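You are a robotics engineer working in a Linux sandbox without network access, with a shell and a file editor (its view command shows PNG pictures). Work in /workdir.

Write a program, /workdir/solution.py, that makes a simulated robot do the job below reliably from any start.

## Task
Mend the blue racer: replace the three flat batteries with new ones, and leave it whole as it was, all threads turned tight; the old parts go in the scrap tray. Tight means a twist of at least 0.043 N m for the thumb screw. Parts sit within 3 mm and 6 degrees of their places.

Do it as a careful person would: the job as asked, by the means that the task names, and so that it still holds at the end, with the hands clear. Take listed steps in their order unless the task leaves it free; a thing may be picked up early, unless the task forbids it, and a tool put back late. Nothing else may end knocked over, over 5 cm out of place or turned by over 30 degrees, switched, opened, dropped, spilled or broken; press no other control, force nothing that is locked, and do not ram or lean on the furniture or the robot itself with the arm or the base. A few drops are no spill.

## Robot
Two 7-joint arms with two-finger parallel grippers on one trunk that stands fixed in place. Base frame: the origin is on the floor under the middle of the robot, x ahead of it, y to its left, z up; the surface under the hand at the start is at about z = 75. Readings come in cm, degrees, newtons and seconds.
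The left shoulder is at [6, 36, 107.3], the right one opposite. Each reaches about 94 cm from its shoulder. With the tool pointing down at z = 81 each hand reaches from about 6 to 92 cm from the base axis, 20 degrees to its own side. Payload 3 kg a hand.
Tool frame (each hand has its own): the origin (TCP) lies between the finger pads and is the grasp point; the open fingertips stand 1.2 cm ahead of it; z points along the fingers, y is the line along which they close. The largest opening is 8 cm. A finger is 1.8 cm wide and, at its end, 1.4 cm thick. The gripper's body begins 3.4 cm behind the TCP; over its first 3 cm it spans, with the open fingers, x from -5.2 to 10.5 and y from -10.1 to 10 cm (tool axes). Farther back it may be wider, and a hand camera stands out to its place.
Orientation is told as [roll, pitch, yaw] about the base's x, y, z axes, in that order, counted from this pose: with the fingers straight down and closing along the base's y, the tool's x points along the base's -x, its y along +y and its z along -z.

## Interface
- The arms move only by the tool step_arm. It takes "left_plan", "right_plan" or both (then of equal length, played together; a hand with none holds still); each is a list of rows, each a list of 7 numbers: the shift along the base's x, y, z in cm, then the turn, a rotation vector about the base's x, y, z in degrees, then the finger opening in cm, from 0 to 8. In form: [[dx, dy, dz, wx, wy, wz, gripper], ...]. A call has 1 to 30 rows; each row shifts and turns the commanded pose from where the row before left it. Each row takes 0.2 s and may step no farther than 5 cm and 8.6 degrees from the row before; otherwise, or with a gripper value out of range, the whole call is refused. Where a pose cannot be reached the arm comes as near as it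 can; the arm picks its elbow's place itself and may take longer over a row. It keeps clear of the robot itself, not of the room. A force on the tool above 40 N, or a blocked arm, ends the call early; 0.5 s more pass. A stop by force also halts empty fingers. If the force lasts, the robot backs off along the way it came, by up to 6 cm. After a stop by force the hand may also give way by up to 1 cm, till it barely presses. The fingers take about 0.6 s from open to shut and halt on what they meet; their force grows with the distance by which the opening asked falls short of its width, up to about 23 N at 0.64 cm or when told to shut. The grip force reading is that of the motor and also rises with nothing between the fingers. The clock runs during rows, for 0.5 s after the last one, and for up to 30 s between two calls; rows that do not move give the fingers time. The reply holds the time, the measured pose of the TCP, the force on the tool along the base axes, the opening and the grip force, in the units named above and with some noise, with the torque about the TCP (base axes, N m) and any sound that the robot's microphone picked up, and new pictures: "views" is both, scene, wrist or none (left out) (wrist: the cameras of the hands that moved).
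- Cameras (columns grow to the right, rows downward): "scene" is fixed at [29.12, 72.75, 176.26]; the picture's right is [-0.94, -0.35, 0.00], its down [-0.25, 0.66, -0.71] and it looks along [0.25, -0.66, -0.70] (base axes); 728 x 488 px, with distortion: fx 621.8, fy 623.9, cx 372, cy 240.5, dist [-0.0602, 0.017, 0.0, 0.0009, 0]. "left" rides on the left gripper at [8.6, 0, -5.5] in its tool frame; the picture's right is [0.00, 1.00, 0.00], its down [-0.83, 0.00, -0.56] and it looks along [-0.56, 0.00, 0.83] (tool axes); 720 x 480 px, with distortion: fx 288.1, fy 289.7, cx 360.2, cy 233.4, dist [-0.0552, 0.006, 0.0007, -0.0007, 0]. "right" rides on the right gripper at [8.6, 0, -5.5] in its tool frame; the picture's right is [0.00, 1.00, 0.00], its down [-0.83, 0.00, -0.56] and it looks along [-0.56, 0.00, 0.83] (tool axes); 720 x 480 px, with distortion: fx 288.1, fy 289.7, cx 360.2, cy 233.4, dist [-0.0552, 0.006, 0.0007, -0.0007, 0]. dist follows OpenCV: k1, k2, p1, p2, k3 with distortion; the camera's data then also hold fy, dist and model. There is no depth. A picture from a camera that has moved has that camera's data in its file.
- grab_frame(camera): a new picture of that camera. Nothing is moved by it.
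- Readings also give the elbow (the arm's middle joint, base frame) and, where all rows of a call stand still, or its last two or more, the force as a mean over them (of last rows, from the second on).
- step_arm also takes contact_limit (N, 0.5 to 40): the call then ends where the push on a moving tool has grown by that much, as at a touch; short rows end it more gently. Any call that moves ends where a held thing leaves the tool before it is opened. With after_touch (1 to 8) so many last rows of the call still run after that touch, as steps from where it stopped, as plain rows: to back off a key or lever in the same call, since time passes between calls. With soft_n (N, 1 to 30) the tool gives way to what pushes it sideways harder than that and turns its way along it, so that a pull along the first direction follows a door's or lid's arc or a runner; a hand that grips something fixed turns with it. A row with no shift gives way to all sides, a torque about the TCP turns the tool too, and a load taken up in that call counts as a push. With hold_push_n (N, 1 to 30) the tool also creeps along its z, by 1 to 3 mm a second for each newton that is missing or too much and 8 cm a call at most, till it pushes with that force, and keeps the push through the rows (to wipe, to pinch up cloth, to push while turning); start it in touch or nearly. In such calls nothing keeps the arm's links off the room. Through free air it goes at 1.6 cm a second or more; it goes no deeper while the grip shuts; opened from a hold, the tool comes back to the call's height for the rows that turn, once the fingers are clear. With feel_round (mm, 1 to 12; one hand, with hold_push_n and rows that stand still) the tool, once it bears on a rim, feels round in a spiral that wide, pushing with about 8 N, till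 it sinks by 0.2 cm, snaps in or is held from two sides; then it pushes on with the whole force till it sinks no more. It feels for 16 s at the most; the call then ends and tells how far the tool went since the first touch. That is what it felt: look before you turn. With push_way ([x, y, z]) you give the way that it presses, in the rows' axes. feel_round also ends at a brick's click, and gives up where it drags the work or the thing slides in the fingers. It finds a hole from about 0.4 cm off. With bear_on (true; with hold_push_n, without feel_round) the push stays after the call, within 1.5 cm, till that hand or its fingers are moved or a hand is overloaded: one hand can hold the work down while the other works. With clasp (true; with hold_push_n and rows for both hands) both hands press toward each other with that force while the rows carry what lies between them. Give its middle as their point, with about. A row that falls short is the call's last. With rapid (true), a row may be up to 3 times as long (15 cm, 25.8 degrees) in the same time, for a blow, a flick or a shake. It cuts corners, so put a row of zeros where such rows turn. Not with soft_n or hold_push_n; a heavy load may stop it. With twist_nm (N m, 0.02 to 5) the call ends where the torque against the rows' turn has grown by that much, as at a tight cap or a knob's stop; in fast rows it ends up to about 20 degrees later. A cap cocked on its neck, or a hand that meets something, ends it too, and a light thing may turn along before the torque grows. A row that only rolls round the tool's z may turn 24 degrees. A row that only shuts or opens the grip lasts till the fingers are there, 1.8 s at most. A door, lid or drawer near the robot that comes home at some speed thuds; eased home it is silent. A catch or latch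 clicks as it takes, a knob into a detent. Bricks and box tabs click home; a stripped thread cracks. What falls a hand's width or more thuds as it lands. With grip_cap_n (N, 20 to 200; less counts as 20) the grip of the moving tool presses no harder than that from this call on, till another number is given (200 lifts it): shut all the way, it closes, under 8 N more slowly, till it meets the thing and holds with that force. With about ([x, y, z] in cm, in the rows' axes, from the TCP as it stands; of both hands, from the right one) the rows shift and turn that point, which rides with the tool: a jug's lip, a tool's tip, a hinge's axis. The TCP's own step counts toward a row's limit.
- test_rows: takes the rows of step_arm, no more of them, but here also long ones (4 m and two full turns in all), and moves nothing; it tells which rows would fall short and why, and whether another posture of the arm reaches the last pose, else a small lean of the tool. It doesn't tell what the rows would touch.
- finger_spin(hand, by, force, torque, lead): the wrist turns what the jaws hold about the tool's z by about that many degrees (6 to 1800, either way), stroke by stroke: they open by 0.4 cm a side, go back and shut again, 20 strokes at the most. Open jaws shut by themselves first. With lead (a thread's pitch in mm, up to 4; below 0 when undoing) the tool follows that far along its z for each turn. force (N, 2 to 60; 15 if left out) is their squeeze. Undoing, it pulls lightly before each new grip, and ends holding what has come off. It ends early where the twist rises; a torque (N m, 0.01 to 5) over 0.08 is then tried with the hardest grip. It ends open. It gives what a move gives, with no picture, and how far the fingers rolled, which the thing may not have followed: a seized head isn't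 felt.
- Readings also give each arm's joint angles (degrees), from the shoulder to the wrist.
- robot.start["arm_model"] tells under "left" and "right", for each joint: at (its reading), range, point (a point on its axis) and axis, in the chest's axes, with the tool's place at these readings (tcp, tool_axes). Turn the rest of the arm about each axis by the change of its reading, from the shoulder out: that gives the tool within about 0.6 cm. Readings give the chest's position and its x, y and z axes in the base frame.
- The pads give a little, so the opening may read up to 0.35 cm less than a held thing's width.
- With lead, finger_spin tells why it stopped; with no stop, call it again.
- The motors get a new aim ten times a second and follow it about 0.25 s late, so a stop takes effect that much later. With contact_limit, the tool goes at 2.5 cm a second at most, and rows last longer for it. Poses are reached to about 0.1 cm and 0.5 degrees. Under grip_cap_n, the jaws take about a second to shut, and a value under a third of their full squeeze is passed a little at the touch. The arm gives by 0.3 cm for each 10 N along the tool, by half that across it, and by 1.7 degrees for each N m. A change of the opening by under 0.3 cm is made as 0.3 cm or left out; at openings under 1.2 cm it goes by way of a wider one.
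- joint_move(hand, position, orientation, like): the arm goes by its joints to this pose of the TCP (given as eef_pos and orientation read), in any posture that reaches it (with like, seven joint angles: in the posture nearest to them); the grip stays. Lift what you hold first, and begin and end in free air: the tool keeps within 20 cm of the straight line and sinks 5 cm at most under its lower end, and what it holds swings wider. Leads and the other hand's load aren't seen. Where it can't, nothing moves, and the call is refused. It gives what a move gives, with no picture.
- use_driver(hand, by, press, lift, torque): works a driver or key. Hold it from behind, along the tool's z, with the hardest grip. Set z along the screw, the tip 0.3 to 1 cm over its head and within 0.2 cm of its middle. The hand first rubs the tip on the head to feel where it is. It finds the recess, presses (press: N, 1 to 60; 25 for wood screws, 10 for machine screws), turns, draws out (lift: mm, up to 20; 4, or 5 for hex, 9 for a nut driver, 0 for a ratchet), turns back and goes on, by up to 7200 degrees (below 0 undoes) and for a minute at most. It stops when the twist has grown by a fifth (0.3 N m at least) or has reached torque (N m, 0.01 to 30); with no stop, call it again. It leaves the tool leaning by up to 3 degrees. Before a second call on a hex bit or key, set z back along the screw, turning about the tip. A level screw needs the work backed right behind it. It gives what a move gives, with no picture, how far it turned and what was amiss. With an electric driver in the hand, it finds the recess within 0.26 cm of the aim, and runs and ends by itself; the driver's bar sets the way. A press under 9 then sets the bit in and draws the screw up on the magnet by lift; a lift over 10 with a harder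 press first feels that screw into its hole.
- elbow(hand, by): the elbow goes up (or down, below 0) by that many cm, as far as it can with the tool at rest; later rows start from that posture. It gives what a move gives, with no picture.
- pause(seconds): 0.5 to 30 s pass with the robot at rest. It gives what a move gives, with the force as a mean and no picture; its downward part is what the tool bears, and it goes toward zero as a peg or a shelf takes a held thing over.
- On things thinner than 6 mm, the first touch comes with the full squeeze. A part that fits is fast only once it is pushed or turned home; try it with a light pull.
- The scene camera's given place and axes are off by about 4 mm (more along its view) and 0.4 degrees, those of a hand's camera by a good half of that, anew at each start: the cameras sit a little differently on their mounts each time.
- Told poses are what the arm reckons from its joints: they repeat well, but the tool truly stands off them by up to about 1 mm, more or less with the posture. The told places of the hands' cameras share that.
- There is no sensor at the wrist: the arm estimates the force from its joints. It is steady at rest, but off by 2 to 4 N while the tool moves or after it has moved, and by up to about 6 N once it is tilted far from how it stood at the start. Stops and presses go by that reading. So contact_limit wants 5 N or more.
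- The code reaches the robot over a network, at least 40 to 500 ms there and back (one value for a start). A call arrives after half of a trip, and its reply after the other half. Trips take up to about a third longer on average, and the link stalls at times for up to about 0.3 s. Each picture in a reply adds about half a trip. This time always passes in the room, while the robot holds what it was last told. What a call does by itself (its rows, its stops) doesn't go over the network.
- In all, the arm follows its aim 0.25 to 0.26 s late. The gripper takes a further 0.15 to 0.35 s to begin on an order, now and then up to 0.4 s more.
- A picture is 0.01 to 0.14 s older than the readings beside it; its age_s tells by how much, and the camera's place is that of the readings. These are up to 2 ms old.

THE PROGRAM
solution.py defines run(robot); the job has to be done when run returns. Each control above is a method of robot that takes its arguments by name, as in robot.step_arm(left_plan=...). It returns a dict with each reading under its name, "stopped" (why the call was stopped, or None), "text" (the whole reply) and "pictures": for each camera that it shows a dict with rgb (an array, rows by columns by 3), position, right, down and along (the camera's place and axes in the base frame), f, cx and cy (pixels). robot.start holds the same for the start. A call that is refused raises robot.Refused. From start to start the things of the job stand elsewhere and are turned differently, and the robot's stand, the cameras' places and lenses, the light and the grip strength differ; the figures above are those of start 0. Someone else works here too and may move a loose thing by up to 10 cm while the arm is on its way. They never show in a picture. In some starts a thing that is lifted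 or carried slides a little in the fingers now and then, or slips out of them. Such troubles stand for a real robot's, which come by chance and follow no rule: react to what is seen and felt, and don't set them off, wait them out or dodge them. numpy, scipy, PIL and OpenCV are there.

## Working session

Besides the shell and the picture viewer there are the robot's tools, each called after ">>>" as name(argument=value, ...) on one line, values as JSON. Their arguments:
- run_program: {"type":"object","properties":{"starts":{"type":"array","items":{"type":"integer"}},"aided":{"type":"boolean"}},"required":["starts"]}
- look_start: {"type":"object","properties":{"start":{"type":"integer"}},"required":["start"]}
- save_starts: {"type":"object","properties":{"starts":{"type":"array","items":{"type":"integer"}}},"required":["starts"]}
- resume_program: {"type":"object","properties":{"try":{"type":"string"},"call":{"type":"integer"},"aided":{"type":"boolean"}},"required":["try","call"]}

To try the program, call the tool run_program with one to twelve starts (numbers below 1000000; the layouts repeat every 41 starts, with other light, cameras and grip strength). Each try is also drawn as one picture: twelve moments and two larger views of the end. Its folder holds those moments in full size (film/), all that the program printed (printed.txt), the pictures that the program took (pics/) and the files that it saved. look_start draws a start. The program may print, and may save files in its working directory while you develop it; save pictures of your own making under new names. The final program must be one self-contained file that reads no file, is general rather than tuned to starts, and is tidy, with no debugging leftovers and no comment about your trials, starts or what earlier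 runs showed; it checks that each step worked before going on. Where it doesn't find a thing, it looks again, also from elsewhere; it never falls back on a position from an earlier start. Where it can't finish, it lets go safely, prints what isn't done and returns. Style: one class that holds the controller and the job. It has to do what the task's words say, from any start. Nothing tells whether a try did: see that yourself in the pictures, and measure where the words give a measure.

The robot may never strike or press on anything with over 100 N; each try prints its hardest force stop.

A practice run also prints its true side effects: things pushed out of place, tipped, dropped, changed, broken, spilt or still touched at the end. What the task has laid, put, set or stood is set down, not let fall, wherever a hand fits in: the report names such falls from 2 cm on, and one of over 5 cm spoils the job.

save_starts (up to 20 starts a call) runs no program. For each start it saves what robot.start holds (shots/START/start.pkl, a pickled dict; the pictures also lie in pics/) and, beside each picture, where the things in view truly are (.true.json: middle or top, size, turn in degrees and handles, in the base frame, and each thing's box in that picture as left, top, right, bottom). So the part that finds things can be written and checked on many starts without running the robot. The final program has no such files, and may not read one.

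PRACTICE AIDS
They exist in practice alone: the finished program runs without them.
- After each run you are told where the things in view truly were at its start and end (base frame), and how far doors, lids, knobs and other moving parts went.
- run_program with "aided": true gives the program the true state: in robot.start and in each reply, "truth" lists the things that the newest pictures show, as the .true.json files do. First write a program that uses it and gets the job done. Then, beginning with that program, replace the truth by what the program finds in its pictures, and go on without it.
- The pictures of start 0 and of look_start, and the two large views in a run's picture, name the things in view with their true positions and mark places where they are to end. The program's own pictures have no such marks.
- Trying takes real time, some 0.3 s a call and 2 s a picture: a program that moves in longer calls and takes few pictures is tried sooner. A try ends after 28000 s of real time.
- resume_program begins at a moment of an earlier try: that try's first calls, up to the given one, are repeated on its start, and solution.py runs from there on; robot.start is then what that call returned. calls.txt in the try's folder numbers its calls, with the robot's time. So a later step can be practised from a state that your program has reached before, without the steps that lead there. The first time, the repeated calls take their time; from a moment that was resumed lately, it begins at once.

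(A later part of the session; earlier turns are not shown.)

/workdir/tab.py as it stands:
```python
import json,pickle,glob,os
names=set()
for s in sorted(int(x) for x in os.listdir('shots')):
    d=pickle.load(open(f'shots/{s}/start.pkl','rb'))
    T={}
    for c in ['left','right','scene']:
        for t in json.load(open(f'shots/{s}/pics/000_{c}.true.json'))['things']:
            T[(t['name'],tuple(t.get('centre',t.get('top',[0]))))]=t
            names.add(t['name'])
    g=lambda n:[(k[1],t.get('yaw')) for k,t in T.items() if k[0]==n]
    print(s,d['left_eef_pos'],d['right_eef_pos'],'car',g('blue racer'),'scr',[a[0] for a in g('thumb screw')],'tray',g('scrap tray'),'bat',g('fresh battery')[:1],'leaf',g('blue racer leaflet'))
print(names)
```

```bash
cd /workdir; python3 tab.py | tail -11; python3 - <<'E'
import pickle,os,numpy as np
for s in sorted(int(x) for x in os.listdir('shots')):
    d=pickle.load(open(f'shots/{s}/start.pkl','rb'))
    p=d['pictures']
    print(s,p['scene']['position'],p['scene']['f'],p['left']['f'],p['left']['cx'],p['left']['cy'],p['right']['f'],np.round(p['left']['position']-d['left_eef_pos'],2),p['left']['along'],p['left']['rgb'].shape,d['chest position'], d['arm_model']['left']['point'][0])
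E
```

```text
40 [57.56, 16.2, 112.82] [47.6, -34.53, 106.77] car [((78.3, -8.2, 80.5), -90.0)] scr [(78.3, -13.9, 83.5)] tray [((70.5, 12.7, 77.9), -90.0)] bat [((69.3, -24.7, 77.7), -90.0)] leaf []
41 [65.26, 19.38, 103.81] [51.15, -27.88, 112.45] car [((73.3, -8.2, 80.5), -90.0)] scr [(73.3, -13.9, 83.5)] tray [((65.5, 12.7, 77.9), -90.0)] bat [((64.3, -24.7, 77.7), -90.0)] leaf []
42 [48.68, 18.23, 107.34] [54.87, -24.17, 113.1] car [((78.3, 1.8, 80.5), -90.0)] scr [(78.3, -3.9, 83.5)] tray [((70.5, 22.7, 77.9), -90.0)] bat [((69.3, -14.7, 77.7), -90.0)] leaf []
51 [45.22, 26.33, 106.57] [52.5, -12.97, 103.81] car [((63.3, 11.8, 80.5), -90.0)] scr [(63.3, 6.1, 83.5)] tray [((50.1, 8.6, 77.9), -168.0)] bat [((54.3, -4.7, 77.7), -90.0)] leaf [((86.3, -8.8, 88.3), -91.0)]
52 [43.83, 28.17, 113.68] [57.05, -16.92, 105.62] car [((78.3, 11.8, 80.5), -90.0)] scr [(78.3, 6.1, 83.5)] tray [] bat [((69.3, -4.7, 77.7), -90.0)] leaf []
92 [46.95, 23.35, 106.19] [62.76, -20.85, 104.02] car [((63.3, 11.8, 80.5), -90.0)] scr [(63.3, 6.1, 83.5)] tray [((50.1, 8.6, 77.9), -168.0)] bat [((54.3, -4.7, 77.7), -90.0)] leaf [((86.3, -8.8, 88.3), -91.0)]
133 [47.11, 21.94, 114.7] [60.14, -19.02, 108.79] car [((63.3, 11.8, 80.5), -90.0)] scr [(63.3, 6.1, 83.5)] tray [((50.1, 8.6, 77.9), -168.0)] bat [((54.3, -4.7, 77.7), -90.0)] leaf [((86.3, -8.8, 88.3), -91.0)]
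1000 [65.9, 17.31, 105.09] [48.21, -21.72, 109.43] car [((63.3, 1.8, 80.5), -90.0)] scr [(63.3, -3.9, 83.5)] tray [((55.5, 22.7, 77.9), -90.0)] bat [((54.3, -14.7, 77.7), -90.0)] leaf []
1001 [64.22, 14.6, 109.63] [45.94, -23.58, 113.87] car [((68.3, -3.2, 80.5), -90.0)] scr [(68.3, -8.9, 83.5)] tray [((60.5, 17.7, 77.9), -90.0)] bat [((59.3, -19.7, 77.7), -90.0)] leaf []
1002 [60.0, 34.73, 104.36] [58.65, -28.67, 111.29] car [((68.3, 6.8, 80.5), -90.0)] scr [(68.3, 1.1, 83.5)] tray [((60.5, 27.7, 77.9), -90.0)] bat [((59.3, -9.7, 77.7), -90.0)] leaf []
{'scrap tray', 'screwdriver', 'battery charger', 'test button', 'charger switch', 'blue racer', 'duster', 'blue racer leaflet', 'fresh battery', 'rally scrap', 'battery tester', 'cell cover', 'battery job board', 'thumb screw'}
0 [ 29.12  72.75 176.26] 621.8 288.1 360.2 233.4 288.1 [-8.56  0.05  5.44] [ 5.625e-01 -4.000e-04 -8.268e-01] (480, 720, 3) [0.02, -0.01, 107.3] [6.0, 36.0, 0.0]
1 [ -19.43 -157.62  211.05] 621.8 288.1 360.2 233.4 288.1 [-8.55 -0.01  5.46] [ 5.639e-01  8.000e-04 -8.259e-01] (480, 720, 3) [0.0, -0.0, 107.29] [6.0, 36.0, 0.0]
2 [ 16.75  50.84 137.47] 590.2 288.1 360.2 233.4 288.1 [-8.53 -0.02  5.44] [ 5.628e-01 -2.000e-04 -8.266e-01] (480, 720, 3) [-0.01, -0.0, 107.29] [6.0, 36.0, 0.0]
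3 [  4.77 -67.87 107.45] 621.8 288.1 360.2 233.4 288.1 [-8.52  0.    5.44] [ 0.561  -0.001  -0.8278] (480, 720, 3) [0.01, -0.0, 107.32] [6.0, 36.0, 0.0]
4 [ 21.27  69.3  139.95] 517.9 288.1 360.2 233.4 288.1 [-8.5   0.    5.47] [ 5.627e-01  5.000e-04 -8.266e-01] (480, 720, 3) [0.01, 0.01, 107.3] [6.0, 36.0, 0.0]
5 [ 16.37  55.14 136.4 ] 592.2 288.1 360.2 233.4 288.1 [-8.59  0.03  5.49] [ 0.5616  0.0011 -0.8274] (480, 720, 3) [-0.0, -0.02, 107.3] [6.0, 36.0, 0.0]
6 [ 34.39  -9.15 180.46] 621.8 288.1 360.2 233.4 288.1 [-8.52  0.02  5.46] [ 5.622e-01 -3.000e-04 -8.270e-01] (480, 720, 3) [0.01, 0.0, 107.3] [6.0, 36.0, 0.0]
7 [ 38.69 -70.18 149.41] 621.8 288.1 360.2 233.4 288.1 [-8.6   0.01  5.45] [ 0.5621 -0.0014 -0.8271] (480, 720, 3) [0.0, -0.01, 107.3] [6.0, 36.0, 0.0]
8 [ 18.9  -58.52 136.66] 621.8 288.1 360.2 233.4 288.1 [-8.55  0.    5.46] [ 5.633e-01  2.000e-04 -8.263e-01] (480, 720, 3) [0.0, -0.0, 107.29] [6.0, 36.0, 0.0]
9 [ 49.57  -0.25 178.67] 570.0 288.1 360.2 233.4 288.1 [-8.58 -0.02  5.42] [ 0.562   0.0019 -0.8271] (480, 720, 3) [0.01, 0.01, 107.3] [6.0, 36.0, 0.0]
10 [  6.34 -63.82 111.59] 621.8 288.1 360.2 233.4 288.1 [-8.61 -0.03  5.44] [ 0.5629 -0.0012 -0.8266] (480, 720, 3) [-0.01, 0.0, 107.32] [6.0, 36.0, 0.0]
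11 [ 50.96 -66.29 142.53] 621.8 288.1 360.2 233.4 288.1 [-8.58  0.    5.44] [ 0.5639 -0.0039 -0.8258] (480, 720, 3) [0.0, -0.02, 107.29] [6.0, 36.0, 0.0]
12 [ 30.71 -59.59 152.52] 621.8 288.1 360.2 233.4 288.1 [-8.57  0.01  5.46] [ 0.5629 -0.0024 -0.8265] (480, 720, 3) [0.01, -0.01, 107.3] [6.0, 36.0, 0.0]
13 [ 29.71 -75.64 141.99] 621.8 288.1 360.2 233.4 288.1 [-8.61 -0.01  5.44] [ 0.5619 -0.0017 -0.8272] (480, 720, 3) [-0.01, 0.01, 107.3] [6.0, 36.0, 0.0]
14 [ 31.36  15.89 177.16] 621.8 288.1 360.2 233.4 288.1 [-8.52 -0.01  5.47] [ 0.5623 -0.0009 -0.8269] (480, 720, 3) [-0.0, -0.0, 107.3] [6.0, 36.0, 0.0]
15 [ 49.51 -49.95 153.95] 621.8 288.1 360.2 233.4 288.1 [-8.56  0.02  5.43] [ 0.5628 -0.0014 -0.8266] (480, 720, 3) [-0.0, 0.02, 107.3] [6.0, 36.0, 0.0]
16 [  9.65 -65.42 136.7 ] 621.8 288.1 360.2 233.4 288.1 [-8.57  0.    5.42] [ 5.624e-01  3.000e-04 -8.269e-01] (480, 720, 3) [-0.0, 0.01, 107.31] [6.0, 36.0, 0.0]
17 [ 25.08 -75.57 136.22] 621.8 288.1 360.2 233.4 288.1 [-8.57  0.    5.46] [ 5.622e-01 -8.000e-04 -8.270e-01] (480, 720, 3) [-0.0, -0.0, 107.3] [6.0, 36.0, 0.0]
18 [ 23.04 -57.88 140.46] 621.8 288.1 360.2 233.4 288.1 [-8.6  -0.04  5.43] [ 5.624e-01  1.000e-04 -8.269e-01] (480, 720, 3) [0.02, 0.01, 107.32] [6.0, 36.0, 0.0]
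19 [ 42.17 -58.93 152.14] 621.8 288.1 360.2 233.4 288.1 [-8.54 -0.01  5.46] [ 5.608e-01 -5.000e-04 -8.280e-01] (480, 720, 3) [0.01, -0.0, 107.3] [6.0, 36.0, 0.0]
20 [ 40.65 -53.55 159.89] 621.8 288.1 360.2 233.4 288.1 [-8.6   0.    5.45] [ 5.631e-01 -1.000e-04 -8.264e-01] (480, 720, 3) [-0.01, 0.0, 107.31] [6.0, 36.0, 0.0]
21 [ 40.89 -58.6  161.93] 621.8 288.1 360.2 233.4 288.1 [-8.6   0.01  5.45] [ 5.627e-01  6.000e-04 -8.267e-01] (480, 720, 3) [0.02, 0.0, 107.29] [6.0, 36.0, 0.0]
22 [ 15.57 -85.56 167.89] 621.8 288.1 360.2 233.4 288.1 [-8.59 -0.01  5.45] [ 0.5623 -0.0026 -0.8269] (480, 720, 3) [0.0, -0.0, 107.3] [6.0, 36.0, 0.0]
23 [ 33.9  -64.04 134.93] 621.8 288.1 360.2 233.4 288.1 [-8.54 -0.01  5.49] [ 0.5626 -0.0029 -0.8268] (480, 720, 3) [0.02, 0.02, 107.31] [6.0, 36.0, 0.0]
24 [ 40.29  16.2  174.91] 621.8 288.1 360.2 233.4 288.1 [-8.69 -0.02  5.32] [ 5.631e-01 -1.000e-04 -8.264e-01] (480, 720, 3) [0.01, 0.0, 107.29] [6.0, 36.0, 0.0]
25 [ 45.72 -78.96 141.98] 621.8 288.1 360.2 233.4 288.1 [-8.59 -0.05  5.45] [ 5.608e-01 -6.000e-04 -8.279e-01] (480, 720, 3) [0.0, -0.01, 107.3] [6.0, 36.0, 0.0]
26 [ 38.22  68.27 140.25] 576.1 288.1 360.2 233.4 288.1 [-8.57  0.04  5.45] [ 0.5624 -0.0019 -0.8269] (480, 720, 3) [-0.0, 0.01, 107.29] [6.0, 36.0, 0.0]
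27 [ 46.31 -84.88 138.66] 621.8 288.1 360.2 233.4 288.1 [-8.53  0.04  5.45] [ 5.627e-01 -2.000e-04 -8.266e-01] (480, 720, 3) [-0.01, -0.02, 107.31] [6.0, 36.0, 0.0]
28 [ 51.09 -72.92 144.3 ] 621.8 288.1 360.2 233.4 288.1 [-8.56  0.03  5.42] [ 5.623e-01 -5.000e-04 -8.270e-01] (480, 720, 3) [0.01, -0.01, 107.29] [6.0, 36.0, 0.0]
29 [ 37.19 -49.06 156.25] 621.8 288.1 360.2 233.4 288.1 [-8.6  -0.02  5.46] [ 5.622e-01  3.000e-04 -8.269e-01] (480, 720, 3) [-0.0, -0.01, 107.3] [6.0, 36.0, 0.0]
30 [ 54.19 -60.15 159.83] 621.8 288.1 360.2 233.4 288.1 [-8.58 -0.03  5.44] [ 0.563  -0.     -0.8265] (480, 720, 3) [0.0, -0.01, 107.3] [6.0, 36.0, 0.0]
31 [  9.08  59.85 137.48] 614.4 288.1 360.2 233.4 288.1 [-8.57 -0.01  5.47] [ 0.5613 -0.002  -0.8276] (480, 720, 3) [0.01, -0.0, 107.28] [6.0, 36.0, 0.0]
32 [ 45.15 -82.95 136.68] 621.8 288.1 360.2 233.4 288.1 [-8.55 -0.02  5.45] [ 5.623e-01  7.000e-04 -8.269e-01] (480, 720, 3) [0.02, 0.0, 107.31] [6.0, 36.0, 0.0]
33 [ 28.62  63.36 149.64] 561.1 288.1 360.2 233.4 288.1 [-8.61  0.02  5.43] [ 0.5639 -0.0022 -0.8258] (480, 720, 3) [-0.01, 0.01, 107.3] [6.0, 36.0, 0.0]
34 [ 40.89 -61.2  160.94] 621.8 288.1 360.2 233.4 288.1 [-8.59 -0.06  5.44] [ 0.5622  0.0022 -0.827 ] (480, 720, 3) [0.0, -0.01, 107.3] [6.0, 36.0, 0.0]
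35 [ 20.21  82.56 165.24] 621.8 288.1 360.2 233.4 288.1 [-8.56  0.02  5.45] [ 5.624e-01  7.000e-04 -8.269e-01] (480, 720, 3) [-0.01, 0.01, 107.32] [6.0, 36.0, 0.0]
36 [ 50.24 -57.07 162.69] 621.8 288.1 360.2 233.4 288.1 [-8.58  0.    5.44] [ 0.5611  0.0013 -0.8277] (480, 720, 3) [0.0, -0.0, 107.31] [6.0, 36.0, 0.0]
37 [ 20.19  62.15 139.33] 611.5 288.1 360.2 233.4 288.1 [-8.53  0.03  5.45] [ 0.5623 -0.0009 -0.8269] (480, 720, 3) [-0.01, -0.01, 107.29] [6.0, 36.0, 0.0]
38 [ 41.27  80.03 135.71] 577.3 288.1 360.2 233.4 288.1 [-8.58 -0.01  5.45] [ 5.608e-01 -7.000e-04 -8.280e-01] (480, 720, 3) [0.0, -0.01, 107.3] [6.0, 36.0, 0.0]
39 [  7.07  53.68 135.74] 621.8 288.1 360.2 233.4 288.1 [-8.59  0.07  5.46] [ 0.5611  0.001  -0.8277] (480, 720, 3) [0.0, -0.01, 107.31] [6.0, 36.0, 0.0]
40 [ 47.26 -62.33 159.91] 621.8 288.1 360.2 233.4 288.1 [-8.58 -0.04  5.47] [ 5.640e-01  3.000e-04 -8.258e-01] (480, 720, 3) [0.0, 0.01, 107.3] [6.0, 36.0, 0.0]
41 [ 38.86 -71.89 150.37] 621.8 288.1 360.2 233.4 288.1 [-8.51 -0.01  5.48] [ 5.628e-01 -1.000e-04 -8.266e-01] (480, 720, 3) [0.02, 0.01, 107.28] [6.0, 36.0, 0.0]
42 [ 43.97  62.01 147.08] 572.0 288.1 360.2 233.4 288.1 [-8.56  0.02  5.44] [ 0.562   0.0013 -0.8272] (480, 720, 3) [0.01, -0.0, 107.3] [6.0, 36.0, 0.0]
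51 [ 15.2  -57.89 137.17] 621.8 288.1 360.2 233.4 288.1 [-8.56  0.03  5.45] [ 5.626e-01 -7.000e-04 -8.267e-01] (480, 720, 3) [-0.0, -0.01, 107.29] [6.0, 36.0, 0.0]
52 [ 50.43   2.28 180.83] 621.8 288.1 360.2 233.4 288.1 [-8.58  0.    5.48] [ 0.562  -0.0026 -0.8272] (480, 720, 3) [0.0, 0.01, 107.3] [6.0, 36.0, 0.0]
92 [ 16.1  -56.37 140.07] 621.8 288.1 360.2 233.4 288.1 [-8.59  0.03  5.45] [ 0.5624 -0.0017 -0.8269] (480, 720, 3) [0.0, -0.02, 107.31] [6.0, 36.0, 0.0]
133 [ 30.13 -77.32 111.6 ] 621.8 288.1 360.2 233.4 288.1 [-8.58  0.    5.45] [ 5.626e-01  6.000e-04 -8.267e-01] (480, 720, 3) [-0.0, 0.01, 107.3] [6.0, 36.0, 0.0]
1000 [ 19.46   4.47 174.12] 621.8 288.1 360.2 233.4 288.1 [-8.58 -0.01  5.47] [ 5.635e-01  8.000e-04 -8.261e-01] (480, 720, 3) [0.03, -0.0, 107.31] [6.0, 36.0, 0.0]
1001 [ 42.62 -58.83 163.38] 621.8 288.1 360.2 233.4 288.1 [-8.53 -0.01  5.42] [ 5.631e-01 -7.000e-04 -8.264e-01] (480, 720, 3) [0.0, -0.01, 107.3] [6.0, 36.0, 0.0]
1002 [ 25.92 -61.57 137.41] 621.8 288.1 360.2 233.4 288.1 [-8.58 -0.04  5.43] [ 0.5621 -0.0018 -0.8271] (480, 720, 3) [0.01, -0.01, 107.31] [6.0, 36.0, 0.0]
```

```bash
cd /workdir; python3 -c "
import cv2,numpy as np
a=cv2.imread('shots/10/pics/000_scene.png')
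cv2.imwrite('v/a.png',cv2.resize(a[140:440,160:720],None,fx=3,fy=3,interpolation=cv2.INTER_CUBIC))
"
```

```text
(no output)
```

View /workdir/v/a.png

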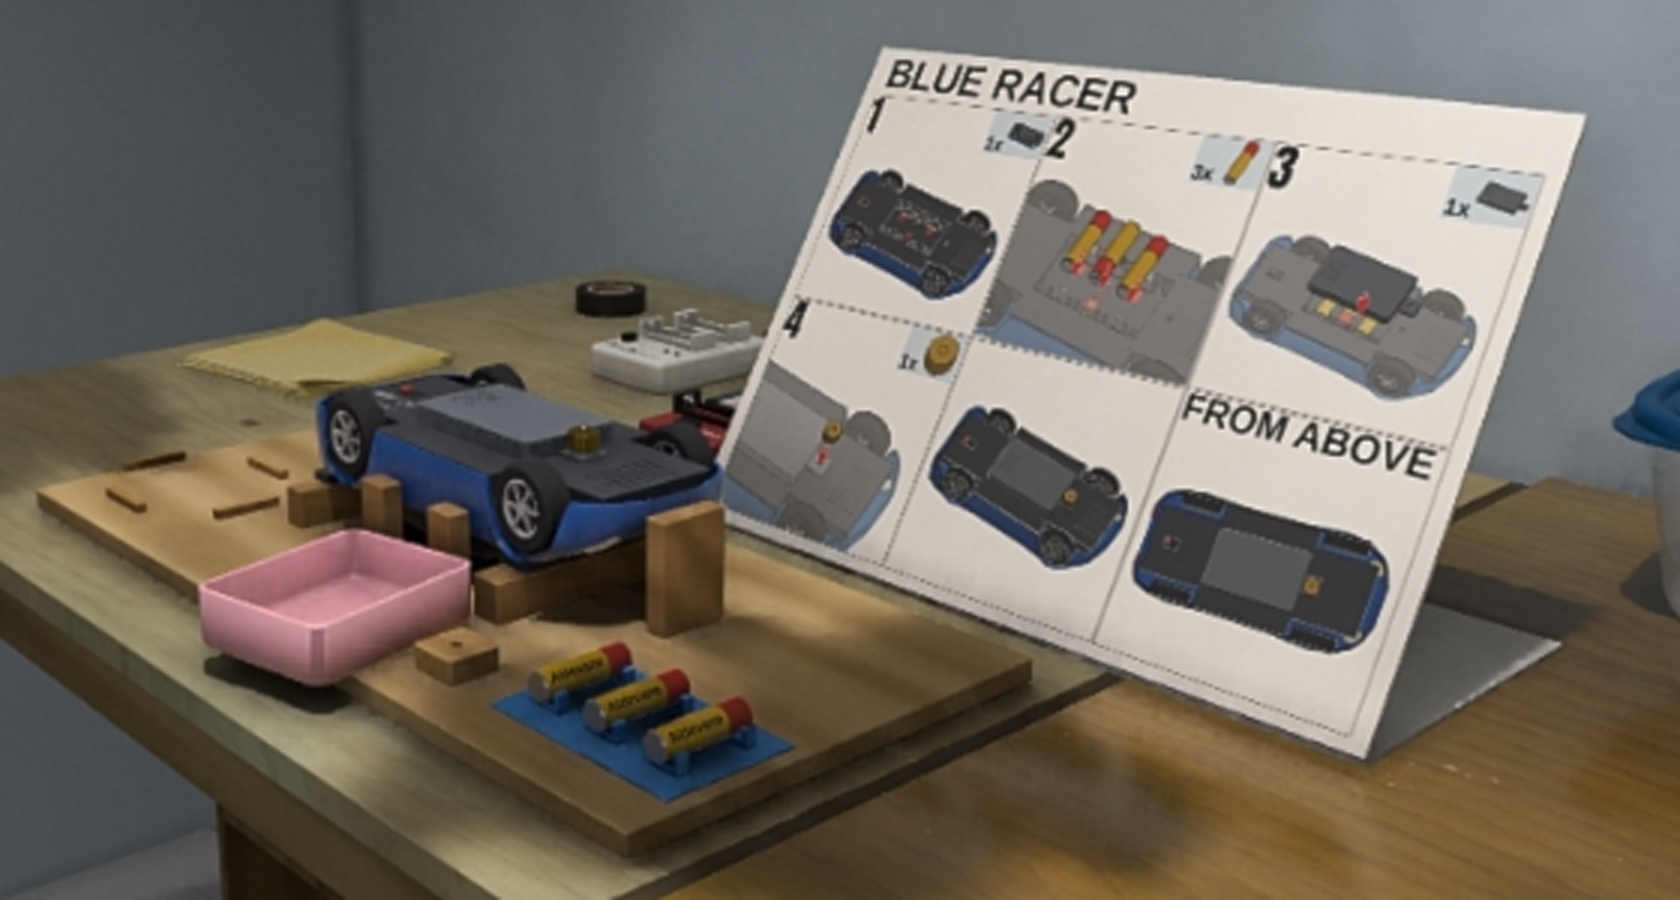

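```bash
cd /workdir; cat > solution.py <<'E'
import numpy as np, os, sys, pickle
from scipy.spatial.transform import Rotation as Rot
R0=np.diag([-1.,1,-1])
class D:
    def __init__(s,robot):
        s.r=robot; s.last=robot.start; s.g={'left':8,'right':8}
    def pose(s,h):
        return np.array(s.last[h+'_eef_pos']), Rot.from_euler('xyz',s.last[h+'_orientation'],degrees=True)
    def go(s,h,p,rpy=(0,0,0),g=None,step=4,views=None,**kw):
        p0,r0=s.pose(h)
        d=np.array(p)-p0; w=(Rot.from_euler('xyz',rpy,degrees=True)*r0.inv()).as_rotvec(degrees=True)
        n=int(max(1,np.ceil(np.linalg.norm(d)/step),np.ceil(np.linalg.norm(w)/8)))
        if g is not None: s.g[h]=g
        rows=[[*(d/n),*(w/n),s.g[h]]]*n+[[0]*6+[s.g[h]]]
        if views: kw['views']=views
        s.last=s.r.step_arm(**{h+'_plan':[[float(x) for x in r] for r in rows]},**kw)
        print('go',p,rpy,'->',s.last[h+'_eef_pos'],s.last[h+'_orientation'],s.last[h+'_wrist_force'],s.last['stopped'],s.last['time'])
        return s.last
def run(robot):
    print(os.getcwd(),os.listdir('.'),os.path.exists('/workdir/tab.py'),sys.version, dir(robot))
    d=D(robot)
    print(robot.start['truth'])
    d.go('left',[45,30,112])
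    r=d.go('right',[73.3,-8.2,97],views='wrist')
    print(r['text']); print(r.keys())
    d.go('right',[73.3,-13.9,88],views='wrist')
    d.go('right',[77,-9,90],(0,20,0),views='wrist')
    d.go('right',[70,-9,95],(0,0,0))
    d.go('right',[73.3,-11,88],(0,0,80),views='wrist')
    d.go('right',[64.3,-25,92],(0,0,0),views='wrist')
    d.go('right',[64.3,-28.5,81],(0,0,0),views='wrist')
    d.go('right',[64.3,-18,82],(0,0,0),views='wrist')
    d.go('right',[64.3,-18,95],(0,0,0))
    r=d.go('right',[76,-25,105],(0,-35,0),views='wrist')
    print(r['truth'])
    print(robot.test_rows(right_plan=[[10,30,-20,0,35,0,8]])['text'])
E
```

```text
(no output)
```

>>> run_program(starts=[0], aided=true)

```text
start 0: the program ran to its end; ended at 26 s after 12 calls; force stops 0; side effects: none; picture: runs/004_start0/film.png
truly, at the start (base frame, cm): fresh battery middle [64.3, -24.7, 77.7], turned -90.0 degrees; fresh battery middle [64.3, -28.5, 77.7], turned -90.0 degrees; fresh battery middle [64.3, -32.3, 77.7], turned -90.0 degrees; cell cover middle [73.3, -8.9, 83.6], turned -90.0 degrees; thumb screw middle [73.3, -13.9, 83.5], turned -90.0 degrees; rally scrap top [65.5, 12.7, 76.8], turned -90.0 degrees; scrap tray middle [65.5, 12.7, 77.9], turned -90.0 degrees; blue racer middle [73.3, -8.2, 80.5], turned -90.0 degrees; battery job board middle [70.5, -8.0, 78.6], turned -90.0 degrees
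truly, at the end (base frame, cm): fresh battery middle [64.3, -24.7, 77.7], turned -90.0 degrees; fresh battery middle [64.3, -28.5, 77.7], turned -90.0 degrees; fresh battery middle [64.3, -32.3, 77.7], turned -90.0 degrees; cell cover middle [73.3, -8.9, 83.6], turned -90.0 degrees; thumb screw middle [73.3, -13.9, 83.5], turned -90.0 degrees; rally scrap top [65.5, 12.7, 76.8], turned -90.0 degrees; blue racer middle [73.3, -8.2, 80.5], turned -90.0 degrees; blue racer leaflet middle [100.4, -25.3, 88.3], turned -90.0 degrees; battery job board middle [70.5, -8.0, 78.6], turned -90.0 degrees; test button middle [95.0, 2.0, 77.0], slid to -0.0 (shut 0.0, open 0.3); scrap tray middle [65.5, 12.7, 77.9], turned -90.0 degrees
truly, parts that move: test button slides from 0 (shut) to 3 (open) mm: -0 at the start, -0 to -0 on the way, -0 at the end; tester spring slides from 0 (shut) to 3 (open) mm: -0 at the start, -0 to -0 on the way, -0 at the end; green box lid turns from 0 (shut) to 115 (open) degrees: -0 at the start, -0 to -0 on the way, -0 at the end
])
go [73.3, -13.9, 88] (0, 0, 0) -> [73.38, -13.89, 88.06] [0.0, 0.0, 0.0] [1.7, 2.3, 0.2] None 6.9
go [77, -9, 90] (0, 20, 0) -> [76.09, -10.13, 89.48] [0.1, 15.4, -0.1] [-2.6, 0.9, -3.0] None 8.6
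go [70, -9, 95] (0, 0, 0) -> [70.05, -8.97, 95.12] [0.0, 0.1, 0.3] [0.1, 1.6, 0.2] None 10.6
go [73.3, -11, 88] (0, 0, 80) -> [73.26, -11.02, 88.05] [-0.1, -0.3, 79.7] [-2.2, 1.0, -0.4] None 13.7
go [64.3, -25, 92] (0, 0, 0) -> [64.25, -24.97, 91.96] [0.3, 0.0, 0.0] [-0.1, 2.0, 0.1] None 17.0
go [64.3, -28.5, 81] (0, 0, 0) -> [64.27, -28.56, 81.06] [-0.4, 0.3, 0.1] [-0.5, 2.6, 0.6] None 18.9
go [64.3, -18, 82] (0, 0, 0) -> [64.33, -17.94, 81.92] [-0.1, -0.2, 0.1] [-0.5, 1.0, -0.8] None 20.9
go [64.3, -18, 95] (0, 0, 0) -> [64.23, -18.0, 95.06] [0.3, 0.1, 0.0] [-0.7, 0.4, -0.2] None 22.9
go [76, -25, 105] (0, -35, 0) -> [76.06, -25.03, 105.05] [0.1, -34.9, -0.1] [-0.5, 1.5, -0.2] None 25.0
[{'name': 'fresh battery', 'centre': [64.3, -24.7, 77.7], 'size': [1.4, 5.0, 1.4], 'yaw': -90.0, 'tilt': 0, 'foot_top_z': [77.0, 78.4]}, {'name': 'fresh battery', 'centre': [64.3, -28.5, 77.7], 'size': [1.4, 5.0, 1.4], 'yaw': -90.0, 'tilt': 0, 'foot_top_z': [77.0, 78.4]}, {'name': 'fresh battery', 'centre': [64.3, -32.3, 77.7], 'size': [1.4, 5.0, 1.4], 'yaw': -90.0, 'tilt': 0, 'foot_top_z': [77.0, 78.4]}, {'name': 'cell cover', 'centre': [73.3, -8.9, 83.6], 'size': [11.8, 5.9, 1.0], 'yaw': -90.0, 'tilt': 0, 'foot_top_z': [83.1, 84.2]}, {'name': 'thumb screw', 'centre': [73.3, -13.9, 83.5], 'size': [1.6, 1.6, 2.0], 'yaw': -90.0, 'tilt': 0, 'foot_top_z': [82.5, 84.5]}, {'name': 'rally scrap', 'top': [65.5, 12.7, 76.8], 'size': [9.9, 7.9], 'yaw': -90.0}, {'name': 'blue racer', 'centre': [73.3, -8.2, 80.5], 'size': [25.5, 11.4, 7.5], 'yaw': -90.0, 'tilt': 0, 'foot_top_z': [76.7, 84.3]}, {'name': 'blue racer leaflet', 'centre': [100.4, -25.3, 88.3], 'size': [42.0, 19.3, 26.5], 'yaw': -90.0, 'tilt': 0, 'foot_top_z': [75.0, 101.5]}, {'name': 'battery job board', 'centre': [70.5, -8.0, 78.6], 'size':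 [54.0, 25.0, 7.2], 'yaw': -90.0, 'tilt': 0, 'foot_top_z': [75.0, 82.2]}, {'name': 'test button', 'centre': [95.0, 2.0, 77.0], 'moves': 'slides', 'axis': [0.0, 0.0, -1.0], 'now': -0.0, 'shut_open': [0.0, 0.3]}, {'name': 'scrap tray', 'centre': [65.5, 12.7, 77.9], 'size': [10.5, 8.5, 3.0], 'yaw': -90.0, 'tilt': 0, 'foot_top_z': [76.4, 79.4]}]
right hand would fall short: row 1 (row 1: the arm is stretched; short by 10.5 cm and 10.0 degrees; no clear posture reaches the last pose from here)
```

```bash
cd /workdir; ls runs/004_start0 runs/004_start0/*/; cut -c1-700 runs/004_start0/printed.txt | head -50; cat runs/004_start0/calls.txt | cut -c1-200
```

```text
runs/004_start0:
calls.txt
film
film.png
pics
printed.txt
solution.py

runs/004_start0/film/:
00_0s.png
01_0s.png
02_7s.png
03_7s.png
04_14s.png
05_14s.png
06_19s.png
07_19s.png
08_25s.png
09_25s.png
10_26s.png
11_26s.png

runs/004_start0/pics/:
000_left.json
000_left.png
000_right.json
000_right.png
000_scene.json
000_scene.png
002_right.json
002_right.png
003_right.json
003_right.png
005_right.json
005_right.png
007_right.json
007_right.png
009_right.json
009_right.png
010_right.json
010_right.png
012_right.json
012_right.png
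014_right.json
014_right.png
/workdir/runs/004_start0 ['.link', 'solution.py', 'printed.txt', 'pics'] True 3.13.15 (main, Aug  5 2026, 12:25:43) [GCC 15.3.0] ['Refused', '__class__', '__delattr__', '__dict__', '__dir__', '__doc__', '__eq__', '__firstlineno__', '__format__', '__ge__', '__getattr__', '__getattribute__', '__getstate__', '__gt__', '__hash__', '__init__', '__init_subclass__', '__le__', '__lt__', '__module__', '__ne__', '__new__', '__reduce__', '__reduce_ex__', '__repr__', '__setattr__', '__sizeof__', '__static_attributes__', '__str__', '__subclasshook__', '__weakref__', '_answer', '_n', 'start']
[{'name': 'fresh battery', 'centre': [64.3, -24.7, 77.7], 'size': [1.4, 5.0, 1.4], 'yaw': -90.0, 'tilt': 0, 'foot_top_z': [77.0, 78.4]}, {'name': 'fresh battery', 'centre': [64.3, -28.5, 77.7], 'size': [1.4, 5.0, 1.4], 'yaw': -90.0, 'tilt': 0, 'foot_top_z': [77.0, 78.4]}, {'name': 'fresh battery', 'centre': [64.3, -32.3, 77.7], 'size': [1.4, 5.0, 1.4], 'yaw': -90.0, 'tilt': 0, 'foot_top_z': [77.0, 78.4]}, {'name': 'cell cover', 'centre': [73.3, -8.9, 83.6], 'size': [11.8, 5.9, 1.0], 'yaw': -90.0, 'tilt': 0, 'foot_top_z': [83.1, 84.2]}, {'name': 'thumb screw', 'centre': [73.3, -13.9, 83.5], 'size': [1.6, 1.6, 2.0], 'yaw': -90.0, 'tilt': 0, 'foot_top_z': [82.5, 84.5]}, {'name': 'rally scrap', 
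go [45, 30, 112] (0, 0, 0) -> [44.95, 29.97, 111.99] [-0.1, 0.0, 0.0] [1.6, -0.4, -1.6] None 2.2
go [73.3, -8.2, 97] (0, 0, 0) -> [73.21, -8.23, 96.91] [0.0, 0.0, 0.0] [-1.0, 3.2, 1.3] None 5.0
time: 5.0
left_eef_pos: [45.0, 30.02, 112.0]
left_orientation: [0.0, 0.0, 0.0]
left_wrist_force: [0.1, -0.7, -2.3]
left_moment: [0.1, 0.25, -0.07]
left_width: 8.01
left_grip_force: 0.0
left_joint angles: [13.6, -29.1, -4.2, 140.3, -2.2, 68.8, 10.7]
left_elbow: [-1.8, 38.49, 138.89]
right_eef_pos: [73.21, -8.23, 96.91]
right_orientation: [0.0, 0.0, 0.0]
right_wrist_force: [-1.0, 3.2, 1.3]
right_moment: [-0.39, -0.15, -0.01]
right_width: 8.01
right_grip_force: 0.1
right_joint angles: [16.6, 38.0, 8.0, 78.5, -5.5, 63.9, 25.3]
right_elbow: [30.51, -27.5, 127.18]
right joints allow a turn about the tool's z of: [100.0, -250.0]
chest position: [0.02, -0.01, 107.3]
chest axes: [[1.0, 0.0001, 0.0], [-0.0001, 1.0, 0.0], [0.0, 0.0, 1.0]]
dict_keys(['stopped', 'text', 'time', 'left_eef_pos', 'left_orientation', 'left_wrist_force', 'left_moment', 'left_width', 'left_grip_force', 'left_joint angles', 'left_elbow', 'right_eef_pos', 'right_orientation', 'right_wrist_force', 'right_moment', 'right_width', 'right_grip_force', 'right_joint angles', 'right_elbow', "right joints allow a turn about the tool's z of", 'chest position', 'chest axes', 'truth', 'pictures'])
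go [73.3, -13.9, 88] (0, 0, 0) -> [73.38, -13.89, 88.06] [0.0, 0.0, 0.0] [1.7, 2.3, 0.2] None 6.9
go [77, -9, 90] (0, 20, 0) -> [76.09, -10.13, 89.48] [0.1, 15.4, -0.1] [-2.6, 0.9, -3.0] None 8.6
go [70, -9, 95] (0, 0, 0) -> [70.05, -8.97, 95.12] [0.0, 0.1, 0.3] [0.1, 1.6, 0.2] None 10.6
go [73.3, -11, 88] (0, 0, 80) -> [73.26, -11.02, 88.05] [-0.1, -0.3, 79.7] [-2.2, 1.0, -0.4] None 13.7
go [64.3, -25, 92] (0, 0, 0) -> [64.25, -24.97, 91.96] [0.3, 0.0, 0.0] [-0.1, 2.0, 0.1] None 17.0
go [64.3, -28.5, 81] (0, 0, 0) -> [64.27, -28.56, 81.06] [-0.4, 0.3, 0.1] [-0.5, 2.6, 0.6] None 18.9
go [64.3, -18, 82] (0, 0, 0) -> [64.33, -17.94, 81.92] [-0.1, -0.2, 0.1] [-0.5, 1.0, -0.8] None 20.9
go [64.3, -18, 95] (0, 0, 0) -> [64.23, -18.0, 95.06] [0.3, 0.1, 0.0] [-0.7, 0.4, -0.2] None 22.9
go [76, -25, 105] (0, -35, 0) -> [76.06, -25.03, 105.05] [0.1, -34.9, -0.1] [-0.5, 1.5, -0.2] None 25.0
[{'name': 'fresh battery', 'centre': [64.3, -24.7, 77.7], 'size': [1.4, 5.0, 1.4], 'yaw': -90.0, 'tilt': 0, 'foot_top_z': [77.0, 78.4]}, {'name': 'fresh battery', 'centre': [64.3, -28.5, 77.7], 'size': [1.4, 5.0, 1.4], 'yaw': -90.0, 'tilt': 0, 'foot_top_z': [77.0, 78.4]}, {'name': 'fresh battery', 'centre': [64.3, -32.3, 77.7], 'size': [1.4, 5.0, 1.4], 'yaw': -90.0, 'tilt': 0, 'foot_top_z': [77.0, 78.4]}, {'name': 'cell cover', 'centre': [73.3, -8.9, 83.6], 'size': [11.8, 5.9, 1.0], 'yaw': -90.0, 'tilt': 0, 'foot_top_z': [83.1, 84.2]}, {'name': 'thumb screw', 'centre': [73.3, -13.9, 83.5], 'size': [1.6, 1.6, 2.0], 'yaw': -90.0, 'tilt': 0, 'foot_top_z': [82.5, 84.5]}, {'name': 'rally scrap', 
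right hand would fall short: row 1 (row 1: the arm is stretched; short by 10.5 cm and 10.0 degrees; no clear posture reaches the last pose from here)
1 2.2 s step_arm
2 5.0 s step_arm
3 6.9 s step_arm
4 8.6 s step_arm
5 10.6 s step_arm
6 13.7 s step_arm
7 17.0 s step_arm
8 18.9 s step_arm
9 20.9 s step_arm
10 22.9 s step_arm
11 25.0 s step_arm
12 25.5 s test_rows
```

```bash
cd /workdir; cat > mont.py <<'E'
import cv2,sys,numpy as np
def mont(files,out,cols=2,scale=1.0,crop=None):
    ims=[]
    for f in files:
        a=cv2.imread(f)
        if crop: a=a[crop[1]:crop[3],crop[0]:crop[2]]
        else: a=a[:480,:720]
        if scale!=1: a=cv2.resize(a,None,fx=scale,fy=scale,interpolation=cv2.INTER_CUBIC if scale>1 else cv2.INTER_AREA)
        a=a.copy();cv2.putText(a,'/'.join(f.split('/')[-3::2])[-30:],(3,14),0,0.5,(0,255,0),1)
        ims.append(a)
    H=max(a.shape[0] for a in ims);W=max(a.shape[1] for a in ims)
    ims=[cv2.copyMakeBorder(a,0,H-a.shape[0],0,W-a.shape[1],0) for a in ims]
    while len(ims)%cols: ims.append(np.zeros_like(ims[0]))
    cv2.imwrite(out,np.vstack([np.hstack(ims[i:i+cols]) for i in range(0,len(ims),cols)]))
if __name__=='__main__':
    import argparse
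    p=argparse.ArgumentParser();p.add_argument('f',nargs='+');p.add_argument('-o',default='/workdir/v/a.png');p.add_argument('-c',type=int,default=2);p.add_argument('-s',type=float,default=1);p.add_argument('-r',type=int,nargs=4)
    a=p.parse_args();mont(a.f,a.o,a.c,a.s,a.r)
E
python3 mont.py runs/004_start0/pics/0{02,03,05,07,09,10}_right.png -c 2
```

```text
(no output)
```

View /workdir/v/a.png

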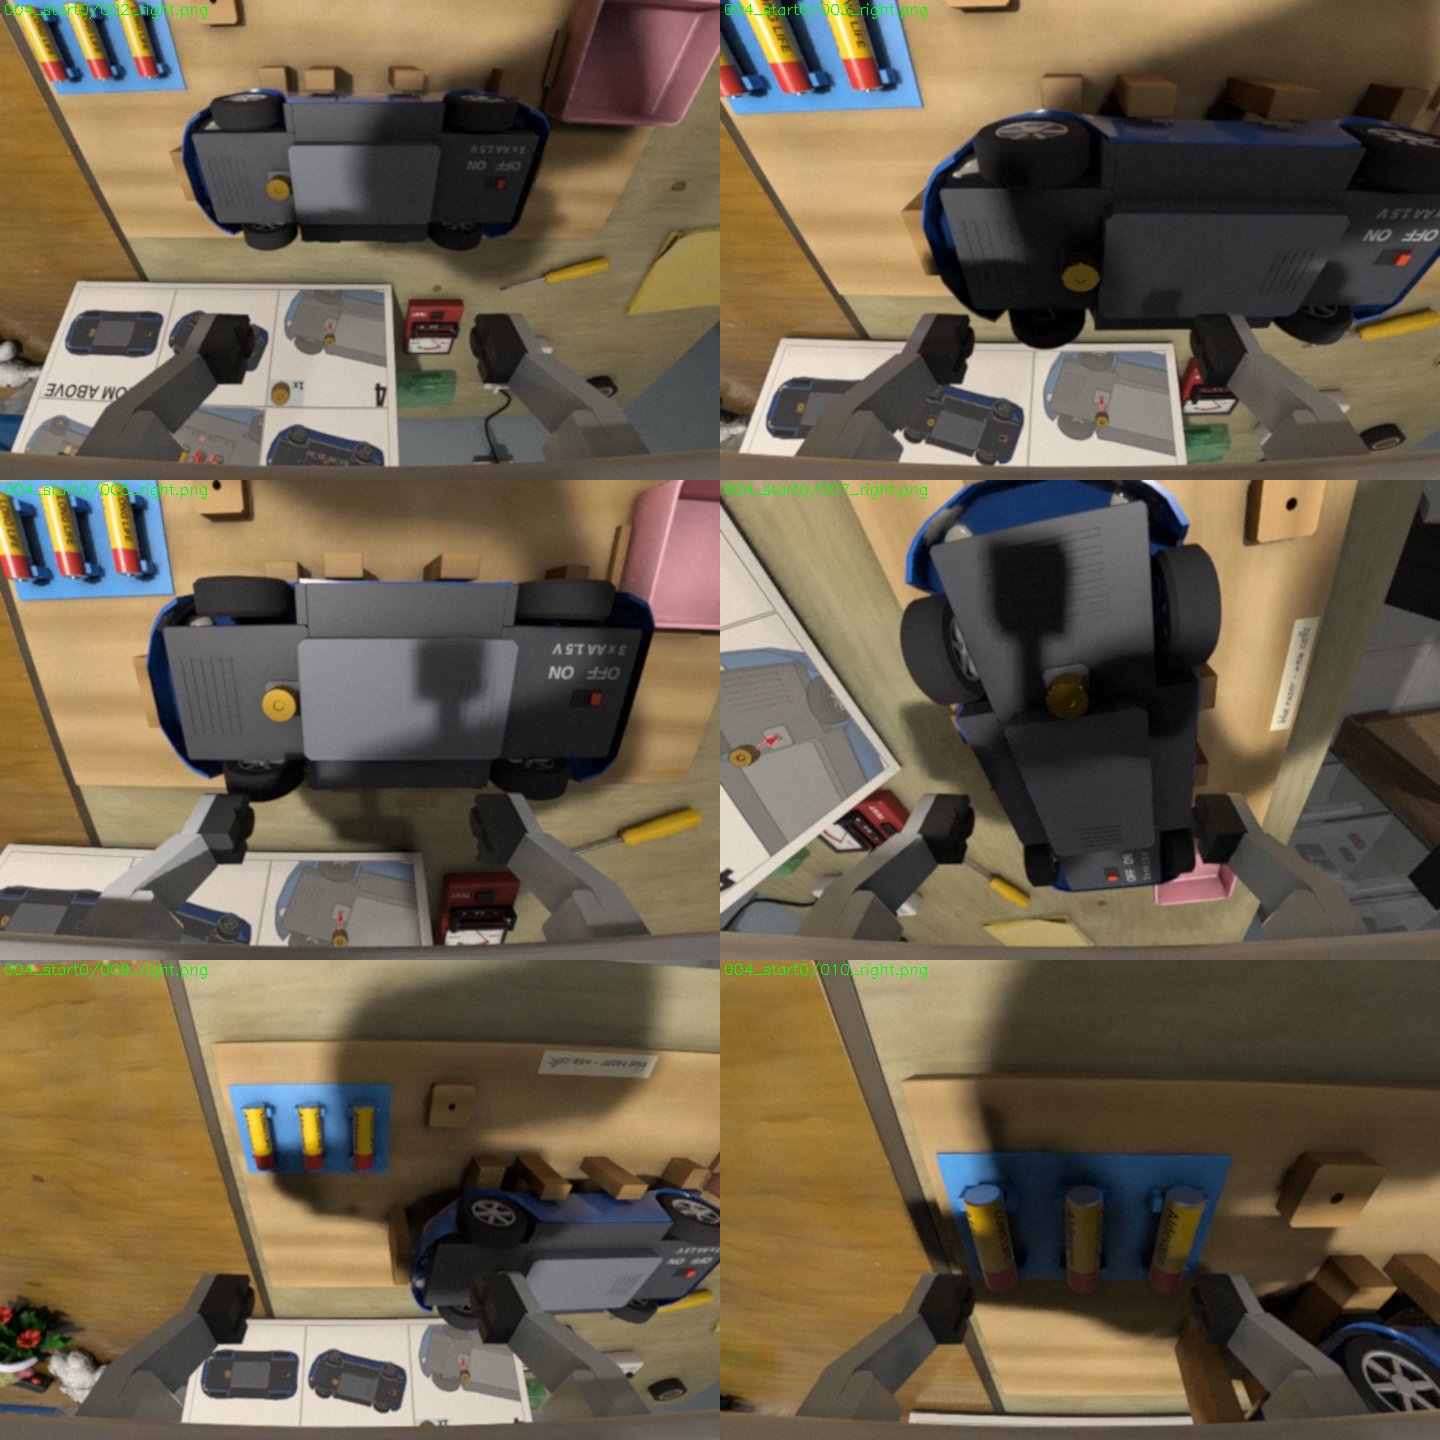

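```bash
cd /workdir; cat > dev.py <<'E'
import numpy as np, os, sys, pickle, json, cv2
from scipy.spatial.transform import Rotation as Rot
class D:
    def __init__(s,robot):
        s.r=robot; s.last=robot.start; s.g={h:min(8,robot.start[h+'_width']) for h in('left','right')}
        s.cmd={}
    def pose(s,h):
        return np.array(s.last[h+'_eef_pos']), Rot.from_euler('xyz',s.last[h+'_orientation'],degrees=True)
    def show(s,h,tag):
        l=s.last
        print(f"{l['time']:6.1f} #{s.r._n}",tag,'->',l[h+'_eef_pos'],l[h+'_orientation'],'F',l[h+'_wrist_force'],'M',l[h+'_moment'],'w',l[h+'_width'],l[h+'_grip_force'],l['stopped'])
        ex=[t for t in l['text'].split('\n') if not t.startswith(('time','left_','right_','chest','left joints','right joints'))]
        if ex: print('      ',ex)
    def go(s,h,p=None,rpy=None,g=None,step=4,views=None,rel=None,wait=1,**kw):
        p0,r0=s.pose(h)
        if rel is not None: p=p0+rel
        if p is None: p=p0
        d=np.array(p)-p0; w=(Rot.from_euler('xyz',rpy,degrees=True)*r0.inv()).as_rotvec(degrees=True) if rpy is not None else np.zeros(3)
        n=int(max(1,np.ceil(np.linalg.norm(d)/step),np.ceil(np.linalg.norm(w)/8)))
        if g is not None: s.g[h]=g
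        rows=[[*(d/n),*(w/n),s.g[h]]]*n+[[0]*6+[s.g[h]]]*wait
        if views: kw['views']=views
        s.last=s.r.step_arm(**{h+'_plan':[[float(x) for x in r] for r in rows[:30]]},**kw)
        s.show(h,f'go {np.round(p,2)} {rpy} g{s.g[h]}')
        return s.last
    def grip(s,h,g,n=3,**kw):
        s.g[h]=g
        s.last=s.r.step_arm(**{h+'_plan':[[0,0,0,0,0,0,g]]*n},**kw)
        s.show(h,f'grip {g}')
        return s.last
    def call(s,name,h,**kw):
        s.last=getattr(s.r,name)(**kw); s.show(h,name+str(kw)); return s.last
    def truth(s,*names):
        for t in s.last.get('truth',[]):
            if any(n in t['name'] for n in names): print('    T',t)
def load(f):
    c=json.load(open(f.replace('.png','.json')));c={k:(np.array(v) if isinstance(v,list) else v) for k,v in c.items()}
    c['rgb']=cv2.imread(f)[:,:,::-1].copy();return c
def KM(c): return np.array([[c['f'],0,c['cx']],[0,c['fy'],c['cy']],[0,0,1.]])
def RM(c): return np.array([c['right'],c['down'],c['along']])
def proj(c,P):
    P=np.asarray(P,float);q=(P-c['position'])@RM(c).T
    x=q[...,0]/q[...,2];y=q[...,1]/q[...,2];r=x*x+y*y;k1,k2,p1,p2,k3=c['dist']
    g=1+k1*r+k2*r*r
    return np.stack([c['f']*(x*g+2*p1*x*y+p2*(r+2*x*x))+c['cx'],c['fy']*(y*g+p1*(r+2*y*y)+2*p2*x*y)+c['cy']],-1)
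def ray(c,uv):
    uv=np.asarray(uv,float).reshape(-1,1,2)
    n=cv2.undistortPointsIter(uv,KM(c),c['dist'],None,None,(3,30,1e-9)).reshape(-1,2)
    d=np.c_[n,np.ones(len(n))]@RM(c);return d/np.linalg.norm(d,axis=1)[:,None]
def onz(c,uv,z):
    d=ray(c,uv);return c['position']+d*((z-c['position'][2])/d[:,2])[:,None]
def tri(obs):
    A=0;b=0
    for c,uv in obs:
        d=ray(c,uv)[0];M=np.eye(3)-np.outer(d,d);A=A+M;b=b+M@c['position']
    p=np.linalg.solve(A,b);return p,[np.round(proj(c,p)-uv,1) for c,uv in obs]
def ortho(c,ctr,z,half,res,grid=True):
    # rows: x increasing downward, cols: y increasing to the right
    xs=np.arange(-half[0],half[0],res)+ctr[0];ys=np.arange(-half[1],half[1],res)+ctr[1]
    X,Y=np.meshgrid(xs,ys,indexing='ij');uv=proj(c,np.stack([X,Y,np.full_like(X,z)],-1)).astype(np.float32)
    im=cv2.remap(c['rgb'],uv[...,0],uv[...,1],cv2.INTER_CUBIC)[:,:,::-1].copy()
    if grid:
        im=(255*(im/255.)**0.6).astype(np.uint8)
        for k in range(-int(half[0]),int(half[0])+1):
            r=int((k+half[0])/res)
            for j in range(-int(half[1]),int(half[1])+1):
                cc=int((j+half[1])/res);cv2.drawMarker(im,(cc,r),(0,255,0),cv2.MARKER_CROSS,5)
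            cv2.putText(im,str(k),(0,r),0,0.4,(0,255,255),1)
        for j in range(-int(half[1]),int(half[1])+1): cv2.putText(im,str(j),(int((j+half[1])/res),10),0,0.4,(0,255,255),1)
    return im
E
cat > solution.py <<'E'
import sys; sys.path.insert(0,'/workdir')
from dev import *
def run(robot):
    d=D(robot)
    d.go('left',[45,30,112])
    d.go('right',[70,-13.9,97],(0,0,0))
    d.go('right',[72,-13.9,86.5],(0,-30,0),views='wrist')
    d.go('right',[70,-13.9,90],(0,0,0))
    d.go('right',[73.3,-13.9,88],(0,0,0),g=0)
    d.go('left',[60,15,100],(0,0,-60))
    d.go('left',[68,4,92],(-25,-15,-60),views='wrist')
    d.go('right',[73.3,-13.9,86.2],views='wrist')
    d.go('right',[73.3,-13.9,85],step=0.1,contact_limit=6,views='wrist')
    robot.grab_frame(camera='left')
    d.go('right',[73.3,-13.9,87])
    d.go('right',[73.3,-10,86])
    d.go('right',[73.3,-10,84.5],step=0.1,contact_limit=6,views='wrist')
    d.go('right',[73.3,-10,88])
    d.go('right',[73.3,-18,88])
    d.go('right',[73.3,-18,85.5])
    d.go('right',[73.3,-18,83.5],step=0.1,contact_limit=6,views='wrist')
    d.go('right',[73.3,-18,90])
    d.go('right',[65,-18,90])
    d.go('right',[65,-18,80])
    d.go('right',[65,-18,78],step=0.1,contact_limit=6,views='wrist')
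    d.go('right',[65,-18,82])
    d.go('right',[61,-22,82])
    d.go('right',[60,-22,79])
    d.go('right',[60,-22,77],step=0.1,contact_limit=6,views='wrist')
    d.go('right',[60,-22,90])
E
```

```text
(no output)
```

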